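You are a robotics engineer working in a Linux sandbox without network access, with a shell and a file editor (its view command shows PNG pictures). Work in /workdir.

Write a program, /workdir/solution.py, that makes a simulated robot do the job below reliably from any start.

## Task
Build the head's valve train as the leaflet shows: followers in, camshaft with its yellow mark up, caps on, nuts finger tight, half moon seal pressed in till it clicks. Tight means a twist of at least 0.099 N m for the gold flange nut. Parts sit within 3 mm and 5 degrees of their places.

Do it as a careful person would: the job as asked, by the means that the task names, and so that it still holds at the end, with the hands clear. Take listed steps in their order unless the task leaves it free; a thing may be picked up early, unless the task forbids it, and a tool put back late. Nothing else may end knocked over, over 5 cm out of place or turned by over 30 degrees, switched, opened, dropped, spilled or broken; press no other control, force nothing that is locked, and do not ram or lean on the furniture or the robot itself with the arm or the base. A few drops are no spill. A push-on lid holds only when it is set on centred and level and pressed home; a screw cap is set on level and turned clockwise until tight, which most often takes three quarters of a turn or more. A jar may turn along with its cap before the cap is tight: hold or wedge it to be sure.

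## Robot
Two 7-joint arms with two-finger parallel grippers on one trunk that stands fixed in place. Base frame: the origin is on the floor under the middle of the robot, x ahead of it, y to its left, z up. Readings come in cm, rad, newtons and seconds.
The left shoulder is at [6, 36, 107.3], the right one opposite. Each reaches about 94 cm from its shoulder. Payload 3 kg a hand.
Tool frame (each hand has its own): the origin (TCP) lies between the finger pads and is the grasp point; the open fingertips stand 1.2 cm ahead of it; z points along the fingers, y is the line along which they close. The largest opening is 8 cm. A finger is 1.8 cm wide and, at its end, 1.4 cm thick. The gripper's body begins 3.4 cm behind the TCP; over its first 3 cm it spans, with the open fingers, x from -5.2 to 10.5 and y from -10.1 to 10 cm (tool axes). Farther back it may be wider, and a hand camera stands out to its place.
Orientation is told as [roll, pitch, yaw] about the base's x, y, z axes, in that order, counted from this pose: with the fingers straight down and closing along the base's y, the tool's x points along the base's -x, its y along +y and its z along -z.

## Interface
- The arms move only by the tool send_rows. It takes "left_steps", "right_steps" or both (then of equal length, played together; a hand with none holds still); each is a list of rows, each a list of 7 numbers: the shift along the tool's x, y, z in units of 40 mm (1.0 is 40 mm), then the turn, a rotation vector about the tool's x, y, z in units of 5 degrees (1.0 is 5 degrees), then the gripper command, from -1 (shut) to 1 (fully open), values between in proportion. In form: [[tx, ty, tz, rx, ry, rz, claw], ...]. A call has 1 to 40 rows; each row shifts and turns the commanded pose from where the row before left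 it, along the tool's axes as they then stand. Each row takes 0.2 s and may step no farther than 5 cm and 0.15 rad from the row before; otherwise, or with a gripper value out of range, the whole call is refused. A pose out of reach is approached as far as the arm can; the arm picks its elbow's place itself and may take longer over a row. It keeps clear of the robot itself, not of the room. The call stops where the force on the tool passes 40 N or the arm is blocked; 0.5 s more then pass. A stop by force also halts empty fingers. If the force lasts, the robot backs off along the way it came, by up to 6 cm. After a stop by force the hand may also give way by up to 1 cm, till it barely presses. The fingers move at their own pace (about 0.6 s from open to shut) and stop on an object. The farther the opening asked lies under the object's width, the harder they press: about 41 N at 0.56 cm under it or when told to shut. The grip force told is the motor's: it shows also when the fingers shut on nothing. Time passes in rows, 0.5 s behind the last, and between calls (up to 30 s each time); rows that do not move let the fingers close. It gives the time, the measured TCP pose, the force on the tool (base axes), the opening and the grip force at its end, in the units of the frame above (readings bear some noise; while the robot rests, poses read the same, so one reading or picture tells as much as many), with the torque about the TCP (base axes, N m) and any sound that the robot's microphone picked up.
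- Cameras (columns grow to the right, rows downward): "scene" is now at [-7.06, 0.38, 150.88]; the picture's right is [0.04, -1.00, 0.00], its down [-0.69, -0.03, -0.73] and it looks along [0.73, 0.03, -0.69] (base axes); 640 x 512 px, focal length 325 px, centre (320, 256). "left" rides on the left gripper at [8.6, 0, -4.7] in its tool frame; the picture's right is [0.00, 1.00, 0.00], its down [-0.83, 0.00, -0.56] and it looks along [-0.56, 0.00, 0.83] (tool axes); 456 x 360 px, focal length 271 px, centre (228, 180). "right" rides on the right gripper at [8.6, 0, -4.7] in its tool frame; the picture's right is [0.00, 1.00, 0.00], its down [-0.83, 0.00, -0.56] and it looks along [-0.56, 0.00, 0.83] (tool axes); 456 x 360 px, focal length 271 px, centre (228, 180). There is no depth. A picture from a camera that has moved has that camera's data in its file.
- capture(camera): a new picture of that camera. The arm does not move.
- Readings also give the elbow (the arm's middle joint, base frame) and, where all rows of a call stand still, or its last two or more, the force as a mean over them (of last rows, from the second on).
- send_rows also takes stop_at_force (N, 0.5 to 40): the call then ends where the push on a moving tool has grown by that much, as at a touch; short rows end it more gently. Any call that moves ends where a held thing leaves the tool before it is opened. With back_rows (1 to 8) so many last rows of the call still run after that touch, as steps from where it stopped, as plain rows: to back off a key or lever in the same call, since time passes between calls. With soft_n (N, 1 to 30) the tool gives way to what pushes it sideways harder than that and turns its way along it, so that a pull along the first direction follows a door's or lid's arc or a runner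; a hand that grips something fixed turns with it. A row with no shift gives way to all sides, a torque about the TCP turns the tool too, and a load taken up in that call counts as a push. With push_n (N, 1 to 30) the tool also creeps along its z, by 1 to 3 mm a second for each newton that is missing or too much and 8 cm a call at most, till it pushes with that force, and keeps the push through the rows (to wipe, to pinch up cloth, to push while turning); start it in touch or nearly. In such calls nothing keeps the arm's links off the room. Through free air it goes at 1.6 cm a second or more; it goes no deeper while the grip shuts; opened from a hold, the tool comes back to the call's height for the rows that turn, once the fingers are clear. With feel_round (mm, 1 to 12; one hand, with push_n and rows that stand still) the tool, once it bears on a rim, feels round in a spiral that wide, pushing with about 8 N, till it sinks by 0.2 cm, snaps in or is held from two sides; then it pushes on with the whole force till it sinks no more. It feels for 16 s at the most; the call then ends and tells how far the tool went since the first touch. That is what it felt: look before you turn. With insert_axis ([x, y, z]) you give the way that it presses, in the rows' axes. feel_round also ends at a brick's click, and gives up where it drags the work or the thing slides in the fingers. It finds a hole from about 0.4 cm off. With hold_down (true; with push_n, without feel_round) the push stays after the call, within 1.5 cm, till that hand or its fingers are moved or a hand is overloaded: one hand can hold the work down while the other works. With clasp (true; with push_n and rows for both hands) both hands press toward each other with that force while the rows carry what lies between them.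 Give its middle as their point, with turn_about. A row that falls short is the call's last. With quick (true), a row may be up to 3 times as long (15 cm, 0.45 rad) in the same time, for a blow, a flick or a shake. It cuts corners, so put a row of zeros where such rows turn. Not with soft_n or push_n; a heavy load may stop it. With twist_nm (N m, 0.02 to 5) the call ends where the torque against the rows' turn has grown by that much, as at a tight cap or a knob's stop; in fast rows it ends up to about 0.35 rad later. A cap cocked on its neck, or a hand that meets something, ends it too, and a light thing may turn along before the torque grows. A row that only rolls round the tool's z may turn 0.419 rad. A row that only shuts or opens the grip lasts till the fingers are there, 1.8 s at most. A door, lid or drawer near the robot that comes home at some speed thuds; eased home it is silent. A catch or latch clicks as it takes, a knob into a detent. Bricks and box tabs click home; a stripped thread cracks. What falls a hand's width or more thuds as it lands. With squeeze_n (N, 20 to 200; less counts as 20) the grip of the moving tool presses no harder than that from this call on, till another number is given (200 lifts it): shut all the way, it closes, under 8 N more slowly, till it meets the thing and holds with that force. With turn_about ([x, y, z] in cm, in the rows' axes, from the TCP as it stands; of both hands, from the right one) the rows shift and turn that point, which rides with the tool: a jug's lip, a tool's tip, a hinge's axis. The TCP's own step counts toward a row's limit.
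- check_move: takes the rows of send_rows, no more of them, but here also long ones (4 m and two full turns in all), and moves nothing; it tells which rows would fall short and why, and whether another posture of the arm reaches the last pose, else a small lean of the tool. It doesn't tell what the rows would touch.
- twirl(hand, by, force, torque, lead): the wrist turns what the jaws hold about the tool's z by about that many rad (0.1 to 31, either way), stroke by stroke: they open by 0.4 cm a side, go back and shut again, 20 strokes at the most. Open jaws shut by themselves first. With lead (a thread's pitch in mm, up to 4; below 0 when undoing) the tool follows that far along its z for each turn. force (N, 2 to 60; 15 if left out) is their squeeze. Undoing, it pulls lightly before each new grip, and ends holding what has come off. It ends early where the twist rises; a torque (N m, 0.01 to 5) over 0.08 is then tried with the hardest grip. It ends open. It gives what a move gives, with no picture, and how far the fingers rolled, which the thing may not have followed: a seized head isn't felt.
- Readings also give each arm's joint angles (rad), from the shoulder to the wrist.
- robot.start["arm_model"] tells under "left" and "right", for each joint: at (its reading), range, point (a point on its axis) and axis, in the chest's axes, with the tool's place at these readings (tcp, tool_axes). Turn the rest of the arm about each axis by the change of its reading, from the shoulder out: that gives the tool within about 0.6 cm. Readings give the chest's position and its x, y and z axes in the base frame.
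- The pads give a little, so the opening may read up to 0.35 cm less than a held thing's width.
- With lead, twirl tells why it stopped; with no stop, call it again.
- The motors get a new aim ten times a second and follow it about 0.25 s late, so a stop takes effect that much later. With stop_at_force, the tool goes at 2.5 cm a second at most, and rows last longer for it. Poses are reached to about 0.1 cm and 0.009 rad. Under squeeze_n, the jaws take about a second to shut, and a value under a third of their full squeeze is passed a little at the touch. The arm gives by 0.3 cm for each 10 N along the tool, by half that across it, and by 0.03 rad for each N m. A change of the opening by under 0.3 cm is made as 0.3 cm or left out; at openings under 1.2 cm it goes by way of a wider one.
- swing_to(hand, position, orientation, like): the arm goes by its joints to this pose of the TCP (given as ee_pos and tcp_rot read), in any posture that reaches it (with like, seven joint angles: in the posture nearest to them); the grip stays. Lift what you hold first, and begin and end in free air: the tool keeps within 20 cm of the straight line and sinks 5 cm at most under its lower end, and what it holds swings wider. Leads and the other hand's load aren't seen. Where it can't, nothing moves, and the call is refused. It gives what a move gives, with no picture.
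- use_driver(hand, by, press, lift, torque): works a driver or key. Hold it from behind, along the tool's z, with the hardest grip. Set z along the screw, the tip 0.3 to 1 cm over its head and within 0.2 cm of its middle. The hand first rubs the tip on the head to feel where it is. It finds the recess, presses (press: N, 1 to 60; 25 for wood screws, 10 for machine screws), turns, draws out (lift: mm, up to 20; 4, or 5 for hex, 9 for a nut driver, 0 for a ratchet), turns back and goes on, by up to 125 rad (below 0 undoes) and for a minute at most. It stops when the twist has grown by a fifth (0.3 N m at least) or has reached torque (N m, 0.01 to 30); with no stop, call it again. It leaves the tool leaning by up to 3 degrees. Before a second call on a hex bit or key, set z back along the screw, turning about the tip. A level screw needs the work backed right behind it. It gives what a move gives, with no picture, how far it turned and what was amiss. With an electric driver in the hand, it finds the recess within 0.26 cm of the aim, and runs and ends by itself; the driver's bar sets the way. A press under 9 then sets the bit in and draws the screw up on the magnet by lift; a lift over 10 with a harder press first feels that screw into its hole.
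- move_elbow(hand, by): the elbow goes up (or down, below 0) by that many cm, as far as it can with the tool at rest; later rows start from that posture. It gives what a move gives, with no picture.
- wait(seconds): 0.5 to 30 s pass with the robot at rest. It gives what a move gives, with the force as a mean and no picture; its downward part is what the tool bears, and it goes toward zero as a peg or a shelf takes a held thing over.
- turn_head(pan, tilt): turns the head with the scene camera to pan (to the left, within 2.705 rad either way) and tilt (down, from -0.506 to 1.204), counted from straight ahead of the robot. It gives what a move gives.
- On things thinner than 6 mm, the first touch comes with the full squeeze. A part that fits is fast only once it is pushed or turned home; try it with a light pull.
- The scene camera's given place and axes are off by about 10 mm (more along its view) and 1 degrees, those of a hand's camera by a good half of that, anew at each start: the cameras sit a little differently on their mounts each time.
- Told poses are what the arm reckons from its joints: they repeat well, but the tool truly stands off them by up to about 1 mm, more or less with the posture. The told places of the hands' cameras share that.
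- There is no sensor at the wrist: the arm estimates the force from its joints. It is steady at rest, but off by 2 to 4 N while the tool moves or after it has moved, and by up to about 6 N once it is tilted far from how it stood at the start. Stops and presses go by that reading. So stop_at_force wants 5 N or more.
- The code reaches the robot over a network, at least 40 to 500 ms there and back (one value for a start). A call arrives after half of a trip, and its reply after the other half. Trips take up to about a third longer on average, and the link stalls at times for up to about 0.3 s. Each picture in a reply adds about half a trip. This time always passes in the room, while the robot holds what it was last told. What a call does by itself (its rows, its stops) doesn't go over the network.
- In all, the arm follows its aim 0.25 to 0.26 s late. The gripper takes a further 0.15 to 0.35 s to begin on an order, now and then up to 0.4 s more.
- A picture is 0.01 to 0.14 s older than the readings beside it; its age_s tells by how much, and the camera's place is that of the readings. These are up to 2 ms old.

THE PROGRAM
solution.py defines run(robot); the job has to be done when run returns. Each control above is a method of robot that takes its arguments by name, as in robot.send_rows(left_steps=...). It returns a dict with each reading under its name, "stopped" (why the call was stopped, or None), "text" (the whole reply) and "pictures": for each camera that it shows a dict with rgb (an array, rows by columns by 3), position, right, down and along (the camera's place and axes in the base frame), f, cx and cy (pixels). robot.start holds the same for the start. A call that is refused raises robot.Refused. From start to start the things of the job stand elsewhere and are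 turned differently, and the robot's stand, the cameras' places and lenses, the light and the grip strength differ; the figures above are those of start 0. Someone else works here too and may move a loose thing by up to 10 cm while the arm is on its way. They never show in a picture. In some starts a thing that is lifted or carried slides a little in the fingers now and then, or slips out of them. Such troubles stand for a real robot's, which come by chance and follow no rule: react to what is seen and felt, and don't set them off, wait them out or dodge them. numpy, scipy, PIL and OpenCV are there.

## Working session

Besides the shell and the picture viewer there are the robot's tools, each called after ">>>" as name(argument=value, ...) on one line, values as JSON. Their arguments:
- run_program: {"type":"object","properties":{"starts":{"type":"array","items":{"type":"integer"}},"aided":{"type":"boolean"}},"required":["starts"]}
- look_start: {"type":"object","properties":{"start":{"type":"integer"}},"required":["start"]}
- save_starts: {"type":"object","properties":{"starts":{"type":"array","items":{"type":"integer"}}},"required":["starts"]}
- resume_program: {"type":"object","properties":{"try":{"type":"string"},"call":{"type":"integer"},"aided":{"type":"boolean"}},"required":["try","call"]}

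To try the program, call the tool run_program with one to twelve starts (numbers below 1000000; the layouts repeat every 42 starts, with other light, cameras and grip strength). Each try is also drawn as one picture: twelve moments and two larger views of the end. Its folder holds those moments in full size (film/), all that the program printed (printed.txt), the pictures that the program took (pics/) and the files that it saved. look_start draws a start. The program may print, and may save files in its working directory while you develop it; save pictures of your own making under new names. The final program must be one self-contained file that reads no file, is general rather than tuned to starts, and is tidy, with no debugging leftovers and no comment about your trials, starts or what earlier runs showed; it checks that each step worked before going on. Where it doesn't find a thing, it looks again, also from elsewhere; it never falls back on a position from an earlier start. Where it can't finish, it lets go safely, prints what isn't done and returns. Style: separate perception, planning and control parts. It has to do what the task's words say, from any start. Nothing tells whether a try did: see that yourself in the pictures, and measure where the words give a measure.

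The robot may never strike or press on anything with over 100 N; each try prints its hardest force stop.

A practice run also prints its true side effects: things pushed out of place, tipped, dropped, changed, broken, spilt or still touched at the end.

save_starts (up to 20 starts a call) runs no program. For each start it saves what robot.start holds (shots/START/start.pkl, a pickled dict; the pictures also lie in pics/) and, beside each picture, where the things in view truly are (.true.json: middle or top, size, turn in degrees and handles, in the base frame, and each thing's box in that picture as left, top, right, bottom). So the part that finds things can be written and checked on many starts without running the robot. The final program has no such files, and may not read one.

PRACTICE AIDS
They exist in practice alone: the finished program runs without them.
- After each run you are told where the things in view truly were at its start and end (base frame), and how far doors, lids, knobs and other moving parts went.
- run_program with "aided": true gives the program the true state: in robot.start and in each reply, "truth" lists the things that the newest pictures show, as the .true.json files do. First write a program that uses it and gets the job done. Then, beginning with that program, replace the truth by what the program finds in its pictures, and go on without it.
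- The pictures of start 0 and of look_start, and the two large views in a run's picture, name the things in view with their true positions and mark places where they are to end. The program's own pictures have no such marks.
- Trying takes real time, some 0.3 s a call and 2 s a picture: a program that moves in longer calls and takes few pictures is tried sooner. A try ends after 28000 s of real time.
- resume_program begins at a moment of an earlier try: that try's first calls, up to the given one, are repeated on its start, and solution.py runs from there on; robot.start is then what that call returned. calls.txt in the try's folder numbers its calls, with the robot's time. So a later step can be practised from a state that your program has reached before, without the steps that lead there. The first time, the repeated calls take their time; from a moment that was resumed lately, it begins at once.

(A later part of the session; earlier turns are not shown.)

```bash
cd /workdir; ls; ls dev dev/src; wc -l dev/src/*; cat dev/build.sh; cat dev/src/a_geometry.py dev/src/b_things.py
```

```text
dev
pics
runs
shots
solution.py
start0
summ.py
view
dev:
Q.pkl
all.py
ba0.py
base.py
base2.py
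build.sh
debug.py
e1.py
e10.py
e11.py
e12.py
e13.py
e14.py
e2.py
e3.py
e4.py
e5.py
e6.py
e7.py
e8.py
e9.py
ed.py
lib.py
meas.py
mont.py
plan_test.py
sheet.py
src
tools.py
x_data.py
x_prep.py
x_wrist.py

dev/src:
a_geometry.py
b_things.py
c_perception.py
d_finding.py
e_planning.py
f_control.py
g_job.py
  149 dev/src/a_geometry.py
  146 dev/src/b_things.py
  121 dev/src/c_perception.py
  238 dev/src/d_finding.py
  315 dev/src/e_planning.py
  122 dev/src/f_control.py
  461 dev/src/g_job.py
 1552 total
#!/bin/bash
# usage: build.sh [final | extra.py ...]
cd /workdir
if [ "$1" = final ]; then cat dev/src/*.py > solution.py; else cat dev/src/*.py dev/debug.py "$@" > solution.py; fi
python -c "import ast;ast.parse(open('/workdir/solution.py').read())" && wc -l solution.py
"""Builds the valve train of a cylinder head with two arms.

The order is the leaflet's: followers, camshaft, caps, nuts, half moon seal.
Lengths are in cm, angles in degrees and forces in N; a pose is a 4 x 4 matrix.

The file has five parts: geometry, perception, planning, control and the job.
"""
import itertools
from dataclasses import dataclass, replace

import cv2
import numpy as np
from scipy.ndimage import gaussian_filter1d, map_coordinates
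from scipy.optimize import least_squares
from scipy.spatial.transform import Rotation


class Trouble(Exception):
    """A step did not work out; the caller may try it again."""


# ============================================================================
# Geometry: poses, and the shapes of the head, the parts and the hand
# ============================================================================

def shift(x=0.0, y=0.0, z=0.0):
    pose = np.eye(4)
    pose[:3, 3] = x, y, z
    return pose


def spin(x=0.0, y=0.0, z=0.0):
    """The pose turned by a rotation vector."""
    pose = np.eye(4)
    pose[:3, :3] = Rotation.from_rotvec([x, y, z], degrees=True).as_matrix()
    return pose


def inverse(pose):
    return np.linalg.inv(pose)


def apply(pose, points):
    return np.asarray(points, float) @ pose[:3, :3].T + pose[:3, 3]


def wrap(angle):
    return (angle + 180) % 360 - 180


def yaw_of(pose):
    return np.degrees(np.arctan2(pose[1, 0], pose[0, 0]))


def angle_between(a, b):
    return np.degrees(np.arccos(np.clip(a @ b / np.linalg.norm(a) / np.linalg.norm(b), -1, 1)))


def sin(angle):
    return np.sin(np.radians(angle))


def cos(angle):
    return np.cos(np.radians(angle))


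FINGERS_DOWN = spin(y=180)


def tool_pose(position, yaw=0.0, pitch=0.0, roll=0.0):
    """A positive pitch leans the wrist away from the camera's side."""
    return shift(*position) @ spin(z=yaw) @ spin(y=pitch) @ spin(x=roll) @ FINGERS_DOWN


def arc(radius, start=0, end=360, count=24):
    angles = np.linspace(start, end, count, endpoint=end - start < 360)
    return radius * np.c_[cos(angles), sin(angles)]


class Prism:
    """An anticlockwise outline drawn out from low to high along the last of its axes."""

    GRAIN = 0.04

    def __init__(self, outline, low, high, axes="xyz"):
        self.outline, self.low, self.high = np.array(outline, float), low, high
        self.axes = np.eye(3)[["xyz".index(axis) for axis in axes]]
        self.corner = self.outline.min(0) - 2 * self.GRAIN
        cells = np.round((self.outline - self.corner) / self.GRAIN).astype(np.int32)
        mask = cv2.fillPoly(np.zeros(cells.max(0)[::-1] + 3, np.uint8), [cells], 1)
        self.mask = cv2.erode(mask, np.ones((3, 3), np.uint8)).T > 0

    @property
    def corners(self):
        return np.array([[*corner, level] for corner in self.outline for level in (self.low, self.high)]) @ self.axes

    def contains(self, points):
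        local = points @ self.axes.T
        cells = np.round((local[..., :2] - self.corner) / self.GRAIN).astype(int)
        cells = np.clip(cells, 0, np.array(self.mask.shape) - 1)
        between = (local[..., 2] > self.low + self.GRAIN) & (local[..., 2] < self.high - self.GRAIN)
        return between & self.mask[cells[..., 0], cells[..., 1]]

    def edges(self, spacing):
        """Rows of point, tangent, normal (only where the surface is round) and dark side."""
        rows, none = [], np.zeros(3)
        sides = np.roll(self.outline, -1, 0) - self.outline
        normals = sides[:, ::-1] * [1, -1] / np.linalg.norm(sides, axis=1)[:, None]
        for corner, side, normal, before in zip(self.outline, sides, normals, np.roll(normals, 1, 0)):
            for share, level in itertools.product(shares(np.linalg.norm(side), spacing), (self.low, self.high)):
                rows.append([[*corner + share * side, level], [-normal[1], normal[0], 0], none, none])
            rounded = [*(normal + before) / 2, 0] if angle_between(normal, before) < 25 else none
            for share in shares(self.high - self.low, spacing):
                rows.append([[*corner, self.low + share * (self.high - self.low)], [0, 0, 1], rounded, none])
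        return np.array(rows, float) @ self.axes


def shares(length, spacing):
    count = max(1, round(length / spacing))
    return (np.arange(count) + 0.5) / count


def dark_disc(centre, radius, count=24):
    """Edge rows of a hole or a dark face that looks along z."""
    outward = np.c_[arc(1, count=count), np.zeros(count)]
    return np.stack([centre + radius * outward, np.cross([0, 0, 1], outward), 0 * outward, -outward], 1)


class Shape:
    """A part as the cameras see it: the edges of some prisms, and its dark discs."""

    def __init__(self, prisms, discs=(), spacing=0.25):
        self.prisms = prisms
        self.rows = np.concatenate([prism.edges(spacing) for prism in prisms] + list(discs))
        self.centre = (self.points.min(0) + self.points.max(0)) / 2

    @property
    def points(self):
        return self.rows[:, 0]

    def seen_from(self, eye):
        """The edge rows that show from a point of the part's own frame."""
        sight = eye - self.points
        sight /= np.linalg.norm(sight, axis=1)[:, None]
        shows = np.abs(np.sum(self.rows[:, 2] * sight, 1)) < sin(7.5)
        shows &= np.abs(np.sum(self.rows[:, 1] * sight, 1)) < cos(20)
        rays = self.points[shows, None] + np.geomspace(0.1, 6, 24)[:, None] * sight[shows, None]
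        hidden = np.any([prism.contains(rays).any(1) for prism in self.prisms], 0)
        return self.rows[shows][~hidden]


# The head's frame lies on the camshaft's axis at the middle bearing, with z up,
# y toward the seal's end and x across, away from the robot.
BORES = (12.15, 6.85, 2.65, -2.65, -6.85, -12.15)
BEARINGS = (0.0, 9.5, -9.5)
STUD_X, STUD_TOP = 2.4, 3.1
NOTCH_Y = 15.07
BENCH_Z, FLOOR_Z = -12.05, -2.55
BOLT_HOLES = np.array([[x, y, -2.25] for x in (-4.16, 4.16) for y in (-13.58, -4.76, 4.76, 13.58)])
BOLT_HOLE_RADIUS = 0.46

# Obstacles are blocks of (middle x, middle y, half x, half y, top) in their owner's frame.
HEAD_BLOCKS = (
    [(0, 0, 6.2, 15.4, FLOOR_Z), (0, 0, 7.4, 14, FLOOR_Z)]
    + [(x, y, 1.05, 1.05, z) for x, y, z in BOLT_HOLES]
    + [(side * 5.85, 0, 0.35, 15.4, 0) for side in (-1, 1)]
    + [(0, side * NOTCH_Y, 6.2, 0.3, 0) for side in (-1, 1)]
    + [(0, side * 11.3, 9.3, 2.0, BENCH_Z + 2.5) for side in (-1, 1)]
    + [(0, y, 3.35, 0.8, 0) for y in BEARINGS]
    + [(x, y, 0.4, 0.4, STUD_TOP) for x in (-STUD_X, STUD_X) for y in BEARINGS])
LEAFLET_BLOCKS = [(22 + step, 0, 11, 21, 1.5 * max(0, step - 3)) for step in range(0, 20, 2)]
RACK_POSE, RACK_BLOCKS = shift(-4.4, 36.8) @ spin(z=8), [(37, 16.5, 38, 17.5, 16.5)]
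IGNITION_BLOCKS = [(0, -73, 25, 20, 5), (35, -65, 20, 20, 18)]
FIXED_BLOCKS = HEAD_BLOCKS + LEAFLET_BLOCKS + IGNITION_BLOCKS
REST_BLOCKS = [(0, 0, 3.6, 13.5, -3.3), (0, 9.5, 2.6, 1, 0), (0, -9.5, 2.6, 1, 0)]

SPROCKET_Y, MARK_RADIUS = -16.45, 3.1


@dataclass(eq=False)
class Kind:
    """A sort of part. Its frame has the axes of the head's when it is built in.

    It looks the same after a turn by symmetry about its z.
    """

    name: str
    shape: Shape
    symmetry: int


def follower_shape():
    return Shape([Prism(arc(1.5), 0, 2.55)], [dark_disc([0, 0, 2.6], 1.24, 48)])


def camshaft_shape():
    stretches = [(1.1, SPROCKET_Y, 14.0), (3.1, SPROCKET_Y - 0.35, SPROCKET_Y + 0.35)]
    stretches += [(1.2, y - 0.9, y + 0.9) for y in BEARINGS]
    stretches += [(1.6, y - 0.7, y + 0.7) for y in BORES]
    stretches += [(1.55, y - 0.15, y + 0.15) for y in (-8.35, -10.65)]
    return Shape([Prism(arc(radius), low, high, "zxy") for radius, low, high in stretches], spacing=0.4)


def cap_shape():
    back = [(3.35, 0), (3.35, 1.9), (1.7, 2), (0.8, 2.12), (-0.8, 2.12), (-1.7, 2), (-3.35, 1.9), (-3.35, 0)]
    body = Prism(np.vstack([back, arc(1.2, 180, 0, 12)]), -0.8, 0.8, "xzy")
    return Shape([body], [dark_disc([x, 0, 2], 0.42) for x in (-STUD_X, STUD_X)])


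def nut_shape():
    prisms = [Prism(arc(0.75, count=6), 0.15, 1.05), Prism(arc(0.78), 0, 0.15)]
    return Shape(prisms, [dark_disc([0, 0, z], 0.38) for z in (0, 1.1)], spacing=0.12)


def seal_shape(cradled=False):
    layers = [(1.67, -0.66, -0.35), (1.4, -0.55, 0.55), (1.67, 0.35, 0.66)]
    prisms = [Prism(arc(radius, 180, 360, 13), low, high, "xzy") for radius, low, high in layers]
    if cradled:
        block = [(-2.42, -0.84), (-2.42, -1.75), (2.42, -1.75), (2.42, -0.84)]
        prisms.append(Prism(np.vstack([block, arc(1.67, 330, 210, 9)]), -0.7, 0.7, "xzy"))
    shape = Shape(prisms, spacing=0.15)
    flush = np.all(np.abs(shape.points) < [1.38, 0.6, 0.01], 1) | (np.abs(np.abs(shape.points[:, 1]) - 0.55) < 1e-6)
    shape.rows = shape.rows[~flush]
    return shape


FOLLOWER = Kind("follower", follower_shape(), 15)
CAMSHAFT = Kind("camshaft", camshaft_shape(), 360)
CAP = Kind("cap", cap_shape(), 180)
NUT = Kind("nut", nut_shape(), 60)
SEAL = Kind("seal", seal_shape(), 180)
CRADLED_SEAL = seal_shape(cradled=True)


@dataclass(eq=False)
class Part:
    """One part. Its clarity tells how well the pictures showed it when it was found."""

    kind: Kind
    pose: np.ndarray
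    cradled: bool = False
    fitted: bool = False
    clarity: float = 0.0

    @property
    def shape(self):
        return CRADLED_SEAL if self.cradled else self.kind.shape

    @property
    def centre(self):
        return apply(self.pose, self.shape.centre)

    @property
    def foot(self):
        return apply(self.pose, self.shape.points)[:, 2].min()

    @property
    def upright(self):
        return self.pose[2, 2] > cos(12)

    def at(self, pose):
        return replace(self, pose=pose)

    def resting(self, x, y, level, yaw=0.0):
        """The part turned by a yaw and set on a level surface with its middle over x, y."""
        turned = self.at(spin(z=yaw) @ self.pose)
        return self.at(shift(x - turned.centre[0], y - turned.centre[1], level - turned.foot) @ turned.pose)


def box_points(x, y, z, spacing=0.9):
    """Points on the faces of a box that is given by its three spans."""
    ticks = [np.linspace(low, high, int(np.ceil(abs(high - low) / spacing)) + 1) for low, high in (x, y, z)]
    points = np.stack(np.meshgrid(*ticks), -1).reshape(-1, 3)
    return points[np.any((points == [x[0], y[0], z[0]]) | (points == [x[1], y[1], z[1]]), 1)]


# The hand in its tool frame: body, rear tab, camera and wrist.
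CAMERA_MOUNT = shift(8.6, 0, -4.7) @ spin(y=-34.17) @ spin(z=90)
HAND_BODY = np.vstack([
    box_points((-1.95, 1.95), (-10.1, 10.1), (-7, -3.4), 1.0),
    box_points((-3.1, 3.1), (-10.1, 10.1), (-11, -7), 2.1),
    box_points((-5.2, -3.1), (-1.8, 1.8), (-7, -4.5)),
    box_points((2, 9.5), (-1.8, 1.8), (-6, -4.7)),
    box_points((9.5, 10.8), (-1.8, 1.8), (-8, -6)),
    box_points((-4.8, 4.8), (-9.5, 9.5), (-15, -11), 2.4),
    box_points((-4.8, 4.8), (-4.8, 4.8), (-28, -15), 2.4)])
WRIST_BACK, WRIST_OFFSET = 20.7, 8.8
WRIST_JOINT = box_points((-6, 6), (-6, 6), (-6, 6), 3)


def finger_points(opening):
    finger = np.vstack([box_points((-0.9, 0.9), (0, 1.4), (-0.6, 1.2)),
                        box_points((-1.1, 1.1), (0, 2.0), (-1.8, -0.9)),
                        box_points((-1.1, 1.1), (0, 2.7), (-3.4, -2.2))]) + [0, opening / 2, 0]
    return np.vstack([finger, finger * [1, -1, 1]])
```

```bash
cd /workdir; cat dev/src/c_perception.py
```

```text
# ============================================================================
# Perception: the hand cameras, the head's place and the parts' poses
# ============================================================================

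class View:
    """A hand camera's picture, with the poses of the tool and the camera and the fingers' gap.

    With a relief, what that hides is left out when a part is fitted to the picture.
    """

    def __init__(self, picture, tool, mount, gap):
        self.rgb = picture["rgb"].astype(np.float32)
        self.focal = picture["f"]
        self.middle = np.array([picture["cx"], picture["cy"]]) - 0.5
        self.tool, self.mount, self.gap = tool, mount, gap
        self.edges = edge_field(self.rgb)
        self.relief = None

    @property
    def eye(self):
        return (self.tool @ self.mount)[:3, 3]

    def project(self, points, mount=None):
        local = apply(inverse(self.tool @ (self.mount if mount is None else mount)), points)
        return self.middle + self.focal * local[..., :2] / np.maximum(local[..., 2:], 1e-3)

    def shows(self, points, margin=2):
        """Which points are in the picture and not behind the fingers."""
        pixels = self.project(points)
        shown = np.all((pixels >= margin) & (pixels < np.array(self.rgb.shape[1::-1]) - margin), -1)
        eye = self.mount[:3, 3]
        sights = apply(inverse(self.tool), points) - eye
        for face in (1.0, -1.0):
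            share = (face - eye[0]) / np.minimum(sights[..., 0], -1e-3)
            _, y, z = np.moveaxis(eye + share[..., None] * sights, -1, 0)
            shown &= (share > 1) | (z > 1.35) | (np.abs(y) < self.gap / 2 - 0.05)
        return shown

    def colours(self, points):
        return sample(self.rgb, self.project(points))

    def plan(self, centre, radius, scale):
        """The level plane round a point as seen from above: colours, points, and which are in view."""
        steps = np.arange(-round(radius * scale), round(radius * scale) + 1) / scale
        points = centre + np.stack([*np.meshgrid(steps, steps), np.zeros((len(steps),) * 2)], -1)
        return self.colours(points), points, self.shows(points)


def sample(image, pixels):
    if image.ndim == 3:
        return np.stack([sample(image[..., channel], pixels) for channel in range(3)], -1)
    return map_coordinates(image, [pixels[..., 1], pixels[..., 0]], order=1, mode="nearest")


def edge_field(rgb):
    """Gradients as complex numbers that point to the brighter side: about 1 on a clear edge, 0 beside it."""
    smooth = cv2.GaussianBlur(rgb, (0, 0), 0.8)
    slopes = (cv2.Scharr(smooth, -1, 1, 0) + 1j * cv2.Scharr(smooth, -1, 0, 1)) / 32
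    slope = np.take_along_axis(slopes, np.abs(slopes).argmax(2)[..., None], 2)[..., 0]
    strength = np.abs(slope).astype(np.float32)
    grain = 0.3 + 1.5 * np.percentile(strength[strength > 0], 30)
    return slope / (cv2.dilate(strength, np.ones((5, 5), np.uint8)) + grain)


def visible_rows(part, view):
    rows = part.shape.seen_from(apply(inverse(part.pose), view.eye))
    return rows if view.relief is None else rows[~view.relief.hides(apply(part.pose, rows[:, 0]), view.eye)]


def edge_profiles(part, view, offsets):
    """The part's visible edge points, their normals in the picture, and the evidence along these."""
    rows = visible_rows(part, view)
    rows = rows[view.shows(apply(part.pose, rows[:, 0]))]
    points = apply(part.pose, rows[:, 0])
    pixels = view.project(points)
    along, darker = ((view.project(apply(part.pose, rows[:, 0] + 0.01 * rows[:, k])) - pixels) @ [1, 1j] for k in (1, 3))
    normals = 1j * along / np.abs(along)
    sides = -np.sign((darker * normals.conj()).real) * rows[:, 3].any(1)
    spots = (pixels @ [1, 1j])[:, None] + offsets * normals[:, None]
    slopes = sample(view.edges, np.stack([spots.real, spots.imag], -1)) * normals.conj()[:, None]
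    evidence = np.maximum(slopes.real ** 2 - 3 * slopes.imag ** 2, 0) * (slopes.real * sides[:, None] >= 0)
    return points, np.c_[normals.real, normals.imag], evidence, 1.0 + np.abs(sides)


def agreement(part, view):
    """The share of the part's edges that the picture bears out; edges of every direction must show."""
    _, normals, evidence, weights = edge_profiles(part, view, np.array([-0.7, 0, 0.7]))
    if len(weights) < 20 + len(visible_rows(part, view)) * (0.15 if part.kind is CAMSHAFT else 0.3):
        return 0.0
    directions = np.c_[cos(np.arange(0, 180, 22.5)), sin(np.arange(0, 180, 22.5))]
    groups = weights * (directions @ normals.T) ** 8
    return np.exp(np.mean(np.log(0.01 + groups @ evidence.max(1) / (groups.sum(1) + 1e-6))))


def moved(pose, pivot, motion):
    """The pose after a motion of (shift, rotation vector) about a point."""
    return shift(*pivot + motion[:3]) @ spin(*motion[3:]) @ shift(*-pivot) @ pose


def align(part, views, freedoms):
    """Fits a part to the pictures; each freedom is a motion as large as the doubt about it."""
    freedoms = np.array(freedoms, float)
    offsets = np.arange(-24, 24.1, 0.5)
    trials = np.random.default_rng(0).uniform(-1, 1, (2500, len(freedoms)))
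    for width in (1, 0.5, 0.25, 0.1, 0.04):
        votes = np.zeros(len(trials))
        for view in views:
            points, normals, evidence, weights = edge_profiles(part, view, offsets)
            if len(points) == 0:
                continue
            steps = [view.project(apply(moved(np.eye(4), part.centre, 0.01 * motion), points)) for motion in freedoms]
            gains = 100 * width * np.sum((np.array(steps) - view.project(points)) * normals, 2)
            blur = np.sqrt(np.mean(gains ** 2) * len(freedoms)) / len(trials) ** (1 / len(freedoms))
            evidence = gaussian_filter1d(evidence, 0.5 + 2 * blur, axis=1)
            cells = np.clip(np.round(2 * (trials @ gains - offsets[0])).astype(int), 0, len(offsets) - 1)
            votes += evidence[np.arange(len(points)), cells] @ weights
        best = trials[np.argsort(votes)[-1 if width > 0.2 else -8:]].mean(0)
        part = part.at(moved(part.pose, part.centre, width * best @ freedoms))
    return part
```

```bash
cd /workdir; cat dev/src/d_finding.py; cat dev/src/f_control.py
```

```text
def peaks(scores, apart, floor, count):
    """Row and column of the highest local maxima."""
    highest = cv2.dilate(scores, np.ones((2 * apart + 1,) * 2, np.uint8))
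    cells = np.argwhere((scores >= highest) & (scores > floor))
    return cells[np.argsort(-scores[tuple(cells.T)])[:count]]


def bolt_holes_near(view, centre, radius):
    """Points of a level plane that look like one of the head's bolt holes, the best first."""
    scale = 10
    colours, points, shown = view.plan(centre, radius, scale)
    distance = np.hypot(*np.mgrid[-8:9, -8:9]) / scale
    template = np.clip((distance - BOLT_HOLE_RADIUS) * 6 + 0.5, 0, 1).astype(np.float32)
    scores = np.pad(cv2.matchTemplate(np.log(colours.mean(2) + 10), template, cv2.TM_CCOEFF_NORMED), 8) * shown
    return points[tuple(peaks(scores, 8, 0.65, 40).T)]


def find_head(view):
    """A first pose of the head from the pattern of its bolt holes, or None."""
    best, most = None, 6
    pattern = BOLT_HOLES[:, 0] + 1j * BOLT_HOLES[:, 1]
    for depth in (24, 27, 30, 33, 37):
        below = view.eye - [0, 0, depth]
        spots = (bolt_holes_near(view, below, 0.9 * depth) - below) @ [1, 1j, 0]
        for (a, b), row in itertools.product(itertools.permutations(spots, 2), range(4)):
            factor = (b - a) / (pattern[row + 4] - pattern[row])
            if not 0.85 < abs(factor) < 1.15 or factor.real < 0:
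                continue
            gaps = np.abs((a + factor * (pattern - pattern[row]))[:, None] - spots)
            met = gaps.min(1) < 0.9
            if met.sum() > most:
                factor, middle = np.polyfit(pattern[met], spots[gaps.argmin(1)[met]], 1)
                place = view.eye + np.array([middle.real, middle.imag, -depth]) / abs(factor)
                best = shift(*place) @ spin(z=np.angle(factor, deg=True)) @ shift(z=-BOLT_HOLES[0, 2])
                most = met.sum()
    return best


def bolt_hole_pixel(view, near, doubt):
    """The pixel of the middle of the bolt hole near a point, or None if no round hole shows there."""
    grey = view.rgb.mean(2)
    outward = np.c_[arc(1, count=32), np.zeros(32)]
    circle = np.c_[outward[:, :2], np.ones(32)]
    radii = np.linspace(0.2, 0.8, 25)
    for centre in bolt_holes_near(view, near, doubt + 1)[:3]:
        for _ in range(4):
            spokes = sample(grey, view.project(centre + radii[:, None] * outward[:, None]))
            rise = np.maximum(np.diff(np.sqrt(spokes + 5)), 0) ** 2
            rim = rise @ (radii[1:] + radii[:-1]) / 2 / (rise.sum(1) + 1e-6)
            fit = np.linalg.lstsq(circle, rim, rcond=None)[0]
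            centre = centre + [fit[0], fit[1], 0]
        dark = spokes[:, -1].min() > 1.3 * spokes[:, 0].mean()
        if dark and np.std(rim - circle @ fit) < 0.045 and abs(fit[2] - BOLT_HOLE_RADIUS) < 0.09:
            return view.project(centre)
    return None


class Calibration:
    """Fits the head's pose and the camera's place on the hand to the bolt holes in several views."""

    PRIOR = np.array([5, 5, 5, 10, 0.7, 0.7, 0.7, 0.7, 0.7, 0.7])
    WOBBLE = np.array([0.03, 0.03, 0.03, 0.06, 0.06, 0.06])

    def __init__(self):
        self.head, self.mount = np.eye(4), CAMERA_MOUNT
        self.middle, self.prior = np.zeros(10), self.PRIOR.copy()
        self.sightings = []
        self.misfit = np.inf

    def add(self, view):
        view.mount = self.mount
        doubt = 3.0 if len(self.sightings) < 3 else 1.0
        pixels = [bolt_hole_pixel(view, hole, doubt) for hole in apply(self.head, BOLT_HOLES)]
        seen = [k for k, pixel in enumerate(pixels) if pixel is not None]
        if len(seen) >= 3:
            self.sightings.append((view, BOLT_HOLES[seen], np.array([pixels[k] for k in seen])))
            self.solve()

    def fix_height(self, height):
        """Takes in the head's height as a touch has told it."""
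        self.middle[2], self.prior[2] = height, 0.02
        self.solve()

    @staticmethod
    def poses(values):
        return shift(*values[:3]) @ spin(z=values[3]), CAMERA_MOUNT @ shift(*values[4:7]) @ spin(*values[7:10])

    def misses(self, values):
        head, mount = self.poses(values)
        return np.concatenate([
            (view.project(apply(head, holes), mount @ shift(*wobble[:3]) @ spin(*wobble[3:])) - pixels).ravel()
            for (view, holes, pixels), wobble in zip(self.sightings, values[10:].reshape(-1, 6))])

    def solve(self):
        spread = np.r_[self.prior, np.tile(self.WOBBLE, len(self.sightings))]
        middle = np.r_[self.middle, np.zeros(6 * len(self.sightings))]
        fit = least_squares(lambda v: np.r_[self.misses(v) / 0.2, (v - middle) / spread], middle, loss="soft_l1")
        self.head, self.mount = self.poses(fit.x)
        self.misfit = np.median(np.abs(self.misses(fit.x)))


def loose_freedoms(sideways, height, turn):
    return np.eye(6)[[0, 1, 2, 5]] * np.array([sideways, sideways, height, turn])[:, None]


def sighted_freedoms(part, view, sideways, height):
    """The doubt about a resting part that was seen in one picture: most along the line of sight."""
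    freedoms = loose_freedoms(sideways, height, 1.5 if part.kind is CAMSHAFT else 10)
    sight = view.eye - part.centre
    freedoms[2, :3] = sight * height / sight[2]
    return freedoms[:3] if part.kind is FOLLOWER and abs(part.pose[2, 2]) > 0.99 else freedoms


def held_freedoms(tool):
    """The doubt about a held part: it may slide along the pads and turn between them."""
    x, y, z = tool[:3, :3].T
    none = np.zeros(3)
    return [np.r_[0.5 * x, none], np.r_[0.12 * y, none], np.r_[0.5 * z, none], np.r_[none, 8 * y]]


def wooden(colours):
    red, green, blue = np.moveaxis(colours + 4, -1, 0)
    return (red > 1.3 * blue) & (green > 0.6 * red) & (green < 0.92 * red) & (blue > 0.4 * green)


def golden(colours):
    red, green, blue = np.moveaxis(colours + 4, -1, 0)
    return (blue < 0.62 * green) & (green > 0.68 * red) & (green < 1.05 * red)


def colour_fit(part, view):
    """From 0 to 1, how well the picture has the part's colours where the part would be."""
    def colours(points):
        return view.colours(apply(part.pose, points))

    if part.cradled:
        ends = wooden(colours([[x, 0, -0.84] for x in (-2.05, 2.05)]))
        others = wooden(colours([[0, 0, 0], [0, -1.8, -1.75], [0, 1.8, -1.75], [-3.5, 0, -1.75], [3.5, 0, -1.75]]))
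        return ends.any() and not others.any()
    if part.kind is CAMSHAFT:
        return 0.7 if mark_angle(part.pose, view) is None else 1.0
    inner = colours(part.shape.centre + 0.7 * (visible_rows(part, view)[:, 0] - part.shape.centre))
    if part.kind is NUT:
        return golden(inner).mean() > 0.6
    usual = np.median(inner, 0)
    grey = usual.max() < 1.35 * usual.min() + 5
    return grey and (part.kind is not SEAL or usual.mean() < np.percentile(view.rgb, 85))


def likely_places(model, colours, scale):
    """Where in a picture from above the colours allow for such a part."""
    if model.kind is NUT:
        return cv2.blur(golden(colours).astype(np.float32), (scale, scale)) > 0.3
    if model.cradled:
        _, labels, stats, _ = cv2.connectedComponentsWithStats(wooden(colours).astype(np.uint8))
        small = (stats[:, 2:4].max(1) < 7 * scale) & (stats[:, 4] > 0.3 * scale ** 2)
        return cv2.distanceTransform((~small[labels]).astype(np.uint8), cv2.DIST_L2, 3) < 2.2 * scale
    return True


def likeness(part, views):
    """How well some pictures show a part as it is thought to lie, from 0 to 1."""
    return np.mean([agreement(part, view) * colour_fit(part, view) for view in views])


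def spot_parts(model, view, centre, radius, count):
    """Where, round a point of a level surface, the picture might show a part in the model's posture."""
    scale = 4 if model.kind is CAMSHAFT else 9
    size = np.linalg.norm(model.shape.points - model.shape.centre, axis=1).max()
    span = model.kind.symmetry if abs(model.pose[2, 2]) > 0.99 else 360
    yaws = np.arange(0, span, min(15, np.degrees(2.2 / scale / size)))
    part = model.resting(*centre)
    level = np.percentile(apply(part.pose, visible_rows(part, view)[:, 0])[:, 2], 70)
    colours, points, shown = view.plan(np.r_[centre[:2], level], radius + size, scale)
    field = edge_field(colours) * shown
    half = int(size * scale * 1.3) + 3
    scores = []
    for yaw in yaws:
        part = model.resting(*centre, yaw)
        rows = visible_rows(part, view)
        spots, ahead, darker = (
            on_level(apply(part.pose, rows[:, 0] + 0.01 * step), view.eye, level) - (centre[0] + 1j * centre[1])
            for step in (0, rows[:, 1], rows[:, 3]))
        normals = 1j * (ahead - spots) / np.abs(ahead - spots)
        bright = -normals * np.sign(((darker - spots) * normals.conj()).real) * rows[:, 3].any(1)
        cells = np.clip(np.round(np.c_[spots.imag, spots.real] * scale).astype(int) + half, 0, 2 * half)
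        weights = 1 / np.sum((normals[:, None] * normals.conj()).real ** 8, 1)
        score = correlate(field ** 2, cells, weights * normals ** 2, half)
        score += correlate(field, cells, weights * bright, half)
        scores.append(score / (weights @ (1 + np.abs(bright))))
    near = np.linalg.norm(points[..., :2] - centre[:2], axis=2) < radius
    best = np.max(scores, 0) * near * likely_places(model, colours, scale)
    return [model.resting(*points[row, column, :2], centre[2], yaws[np.argmax([score[row, column] for score in scores])])
            for row, column in peaks(best.astype(np.float32), scale, 0.05, count)]


def on_level(points, eye, level):
    """Where the lines from the eye through points meet a level plane, as x + iy."""
    return (eye + (points - eye) * ((level - eye[2]) / (points[:, 2:] - eye[2]))) @ [1, 1j, 0]


def correlate(field, cells, values, half):
    kernel = np.zeros((2 * half + 1,) * 2, complex)
    np.add.at(kernel, tuple(cells.T), values)
    return sum(cv2.filter2D(part(field).astype(np.float32), -1, part(kernel).astype(np.float32))
               for part in (np.real, np.imag))


def mark_angle(pose, view):
    """By how much a camshaft is rolled about its y away from this pose, or None if its mark does not show."""
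    angles = np.arange(-180.0, 180.0, 0.5)
    ring = np.c_[MARK_RADIUS * sin(angles), np.full(len(angles), SPROCKET_Y), MARK_RADIUS * cos(angles)]
    facing = (ring * [1, 0, 1]) @ apply(inverse(pose), view.eye) > 0
    colours = view.colours(apply(pose, ring))
    yellow = golden(colours) & (colours[:, 1] > 50) & facing & view.shows(apply(pose, ring))
    spread = np.mean(np.exp(1j * np.radians(angles[yellow]))) if yellow.sum() > 8 else 0
    return np.angle(spread, deg=True) if abs(spread) > 0.98 else None


def bare_spots(views):
    """Places on the bench top where the pictures show nothing standing, with the room round each."""
    scale = 4
    plans = [view.plan(np.array([0, 0, BENCH_Z]), 45, scale) for view in views]
    points = plans[0][1]
    by_head = (np.abs(points[..., 0]) < 12) & (np.abs(points[..., 1]) < 21)
    by_head &= (np.abs(points[..., 0]) > 9) | (np.abs(points[..., 1]) > 17.5)
    bare = np.zeros(points.shape[:2], bool)
    for colours, _, shown in plans:
        tones = np.log(cv2.GaussianBlur(colours, (0, 0), 1) + 8)
        slope = np.hypot(cv2.Sobel(tones, -1, 1, 0), cv2.Sobel(tones, -1, 0, 1)).max(2) / 8 * scale
        smooth = shown & (slope < 0.3)
        if np.sum(smooth & by_head) > 100:
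            change = tones - np.median(tones[smooth & by_head], 0)
            bare |= smooth & (np.ptp(change, axis=2) < 0.1) & (np.abs(change.mean(2)) < 0.8)
    room = cv2.distanceTransform(bare.astype(np.uint8), cv2.DIST_L2, 5) / scale
    return np.c_[points[..., :2].reshape(-1, 2), room.ravel()][room.ravel() > 1.5]


# ============================================================================
# Control: an arm, commanded in the head's frame
# ============================================================================

class Lost(Trouble):
    """A part is not where it was thought to be, on the bench or in the fingers."""


class Arm:
    """Sends poses as rows and keeps track of the commanded pose, its aim."""

    def __init__(self, robot, side, readings):
        self.robot, self.side, self.readings = robot, side, readings
        self.sign = 1 if side == "left" else -1
        self.origin = np.eye(4)
        self.mount = CAMERA_MOUNT
        self.aim = self.pose
        self.opening = 8.0
        self.parked = False
        self.shunned = []

    @property
    def pose(self):
        roll, pitch, yaw = np.degrees(self.readings[self.side + "_tcp_rot"])
        return inverse(self.origin) @ tool_pose(self.readings[self.side + "_ee_pos"], yaw, pitch, roll)

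    @property
    def gap(self):
        return self.readings[self.side + "_finger_gap"]

    @property
    def shoulder(self):
        return apply(inverse(self.origin), np.add(self.readings["chest position"], [6, 36 * self.sign, 0]))

    @property
    def parking(self):
        return inverse(self.origin) @ tool_pose((44, 48 * self.sign, 106), -30 * self.sign)

    def rebase(self, origin):
        """From now on, reckons from this pose of the present frame."""
        self.origin = self.origin @ origin
        self.aim = inverse(origin) @ self.aim

    def look(self):
        return View(self.robot.capture(camera=self.side)["pictures"][self.side], self.pose, self.mount, self.gap)

    def play(self, steps, **options):
        """Plays poses, and numbers as finger openings; tells why the robot stopped, if it did."""
        for first in range(0, len(steps), 40):
            rows = []
            for step in steps[first:first + 40]:
                pose, self.opening = (self.aim, step) if np.isscalar(step) else (step, self.opening)
                change = inverse(self.aim) @ pose
                turn = Rotation.from_matrix(change[:3, :3]).as_rotvec(degrees=True)
                rows.append(np.round([*change[:3, 3] / 4, *turn / 5, self.opening / 4 - 1], 7).tolist())
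                self.aim = pose
            try:
                self.readings.update(self.robot.send_rows(**{self.side + "_steps": rows}, **options))
            except self.robot.Refused as refusal:
                self.aim = self.pose
                raise Trouble(f"a move was refused: {refusal}") from refusal
            stop = self.readings["stopped"]
            if stop:
                self.aim = self.pose
                if "left the tool" in stop:
                    raise Lost("the part left the fingers")
                return stop
        return None

    def off_aim(self):
        miss = inverse(self.aim) @ self.pose
        return np.linalg.norm(miss[:3, 3]) > 0.45 or Rotation.from_matrix(miss[:3, :3]).magnitude() > 0.04

    def follow(self, poses):
        """Goes through free air to the last pose and comes to rest there."""
        goal = poses[-1]
        for _ in range(3):
            stop = self.play(poses + [goal] * 2)
            if stop:
                raise Trouble(f"the {self.side} arm was stopped on its way: {stop}")
            if not self.off_aim():
                miss = inverse(self.aim) @ self.pose
                turn = Rotation.from_matrix(miss[:3, :3]).as_rotvec(degrees=True)
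                self.aim = self.aim @ shift(*miss[:3, 3] / 2) @ spin(*turn / 2)
                return
            self.aim = self.pose
            poses = glide(self, self.aim, goal)
        raise Trouble(f"the {self.side} arm falls short")

    def go(self, goal, step=2.0):
        self.follow(glide(self, self.aim, goal, step))

    def rise(self, height):
        self.go(within_reach(self, shift(z=height) @ self.aim))

    def touch(self, goal, force, step=0.2):
        """Goes slowly toward a goal; tells whether something was in the way."""
        stop = self.play(glide(self, self.aim, goal, step) + [goal], stop_at_force=force)
        if self.off_aim():
            self.aim = self.pose
        return stop is not None

    def feel_in(self, width_mm):
        """Feels round on a rim till the held part sinks in."""
        self.play([self.aim] * 3, push_n=6, feel_round=width_mm, insert_axis=(-self.aim[2, :3]).tolist())
        self.aim = self.pose

    def open_to(self, opening):
        self.play([float(min(opening, 8)), self.aim])

    def close(self, squeeze):
        self.play([0.0, self.aim, self.aim], squeeze_n=squeeze)

    def press(self, pose, depth, force):
        """Presses down over a pose and lifts off again; returns how far above it the tool stopped, and the sounds."""
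        self.go(shift(z=depth[0]) @ pose)
        self.touch(shift(z=depth[1]) @ pose, force, 0.1)
        height, told = self.pose[2, 3] - pose[2, 3], self.readings["text"]
        self.go(shift(z=depth[0]) @ pose)
        return height, told
```

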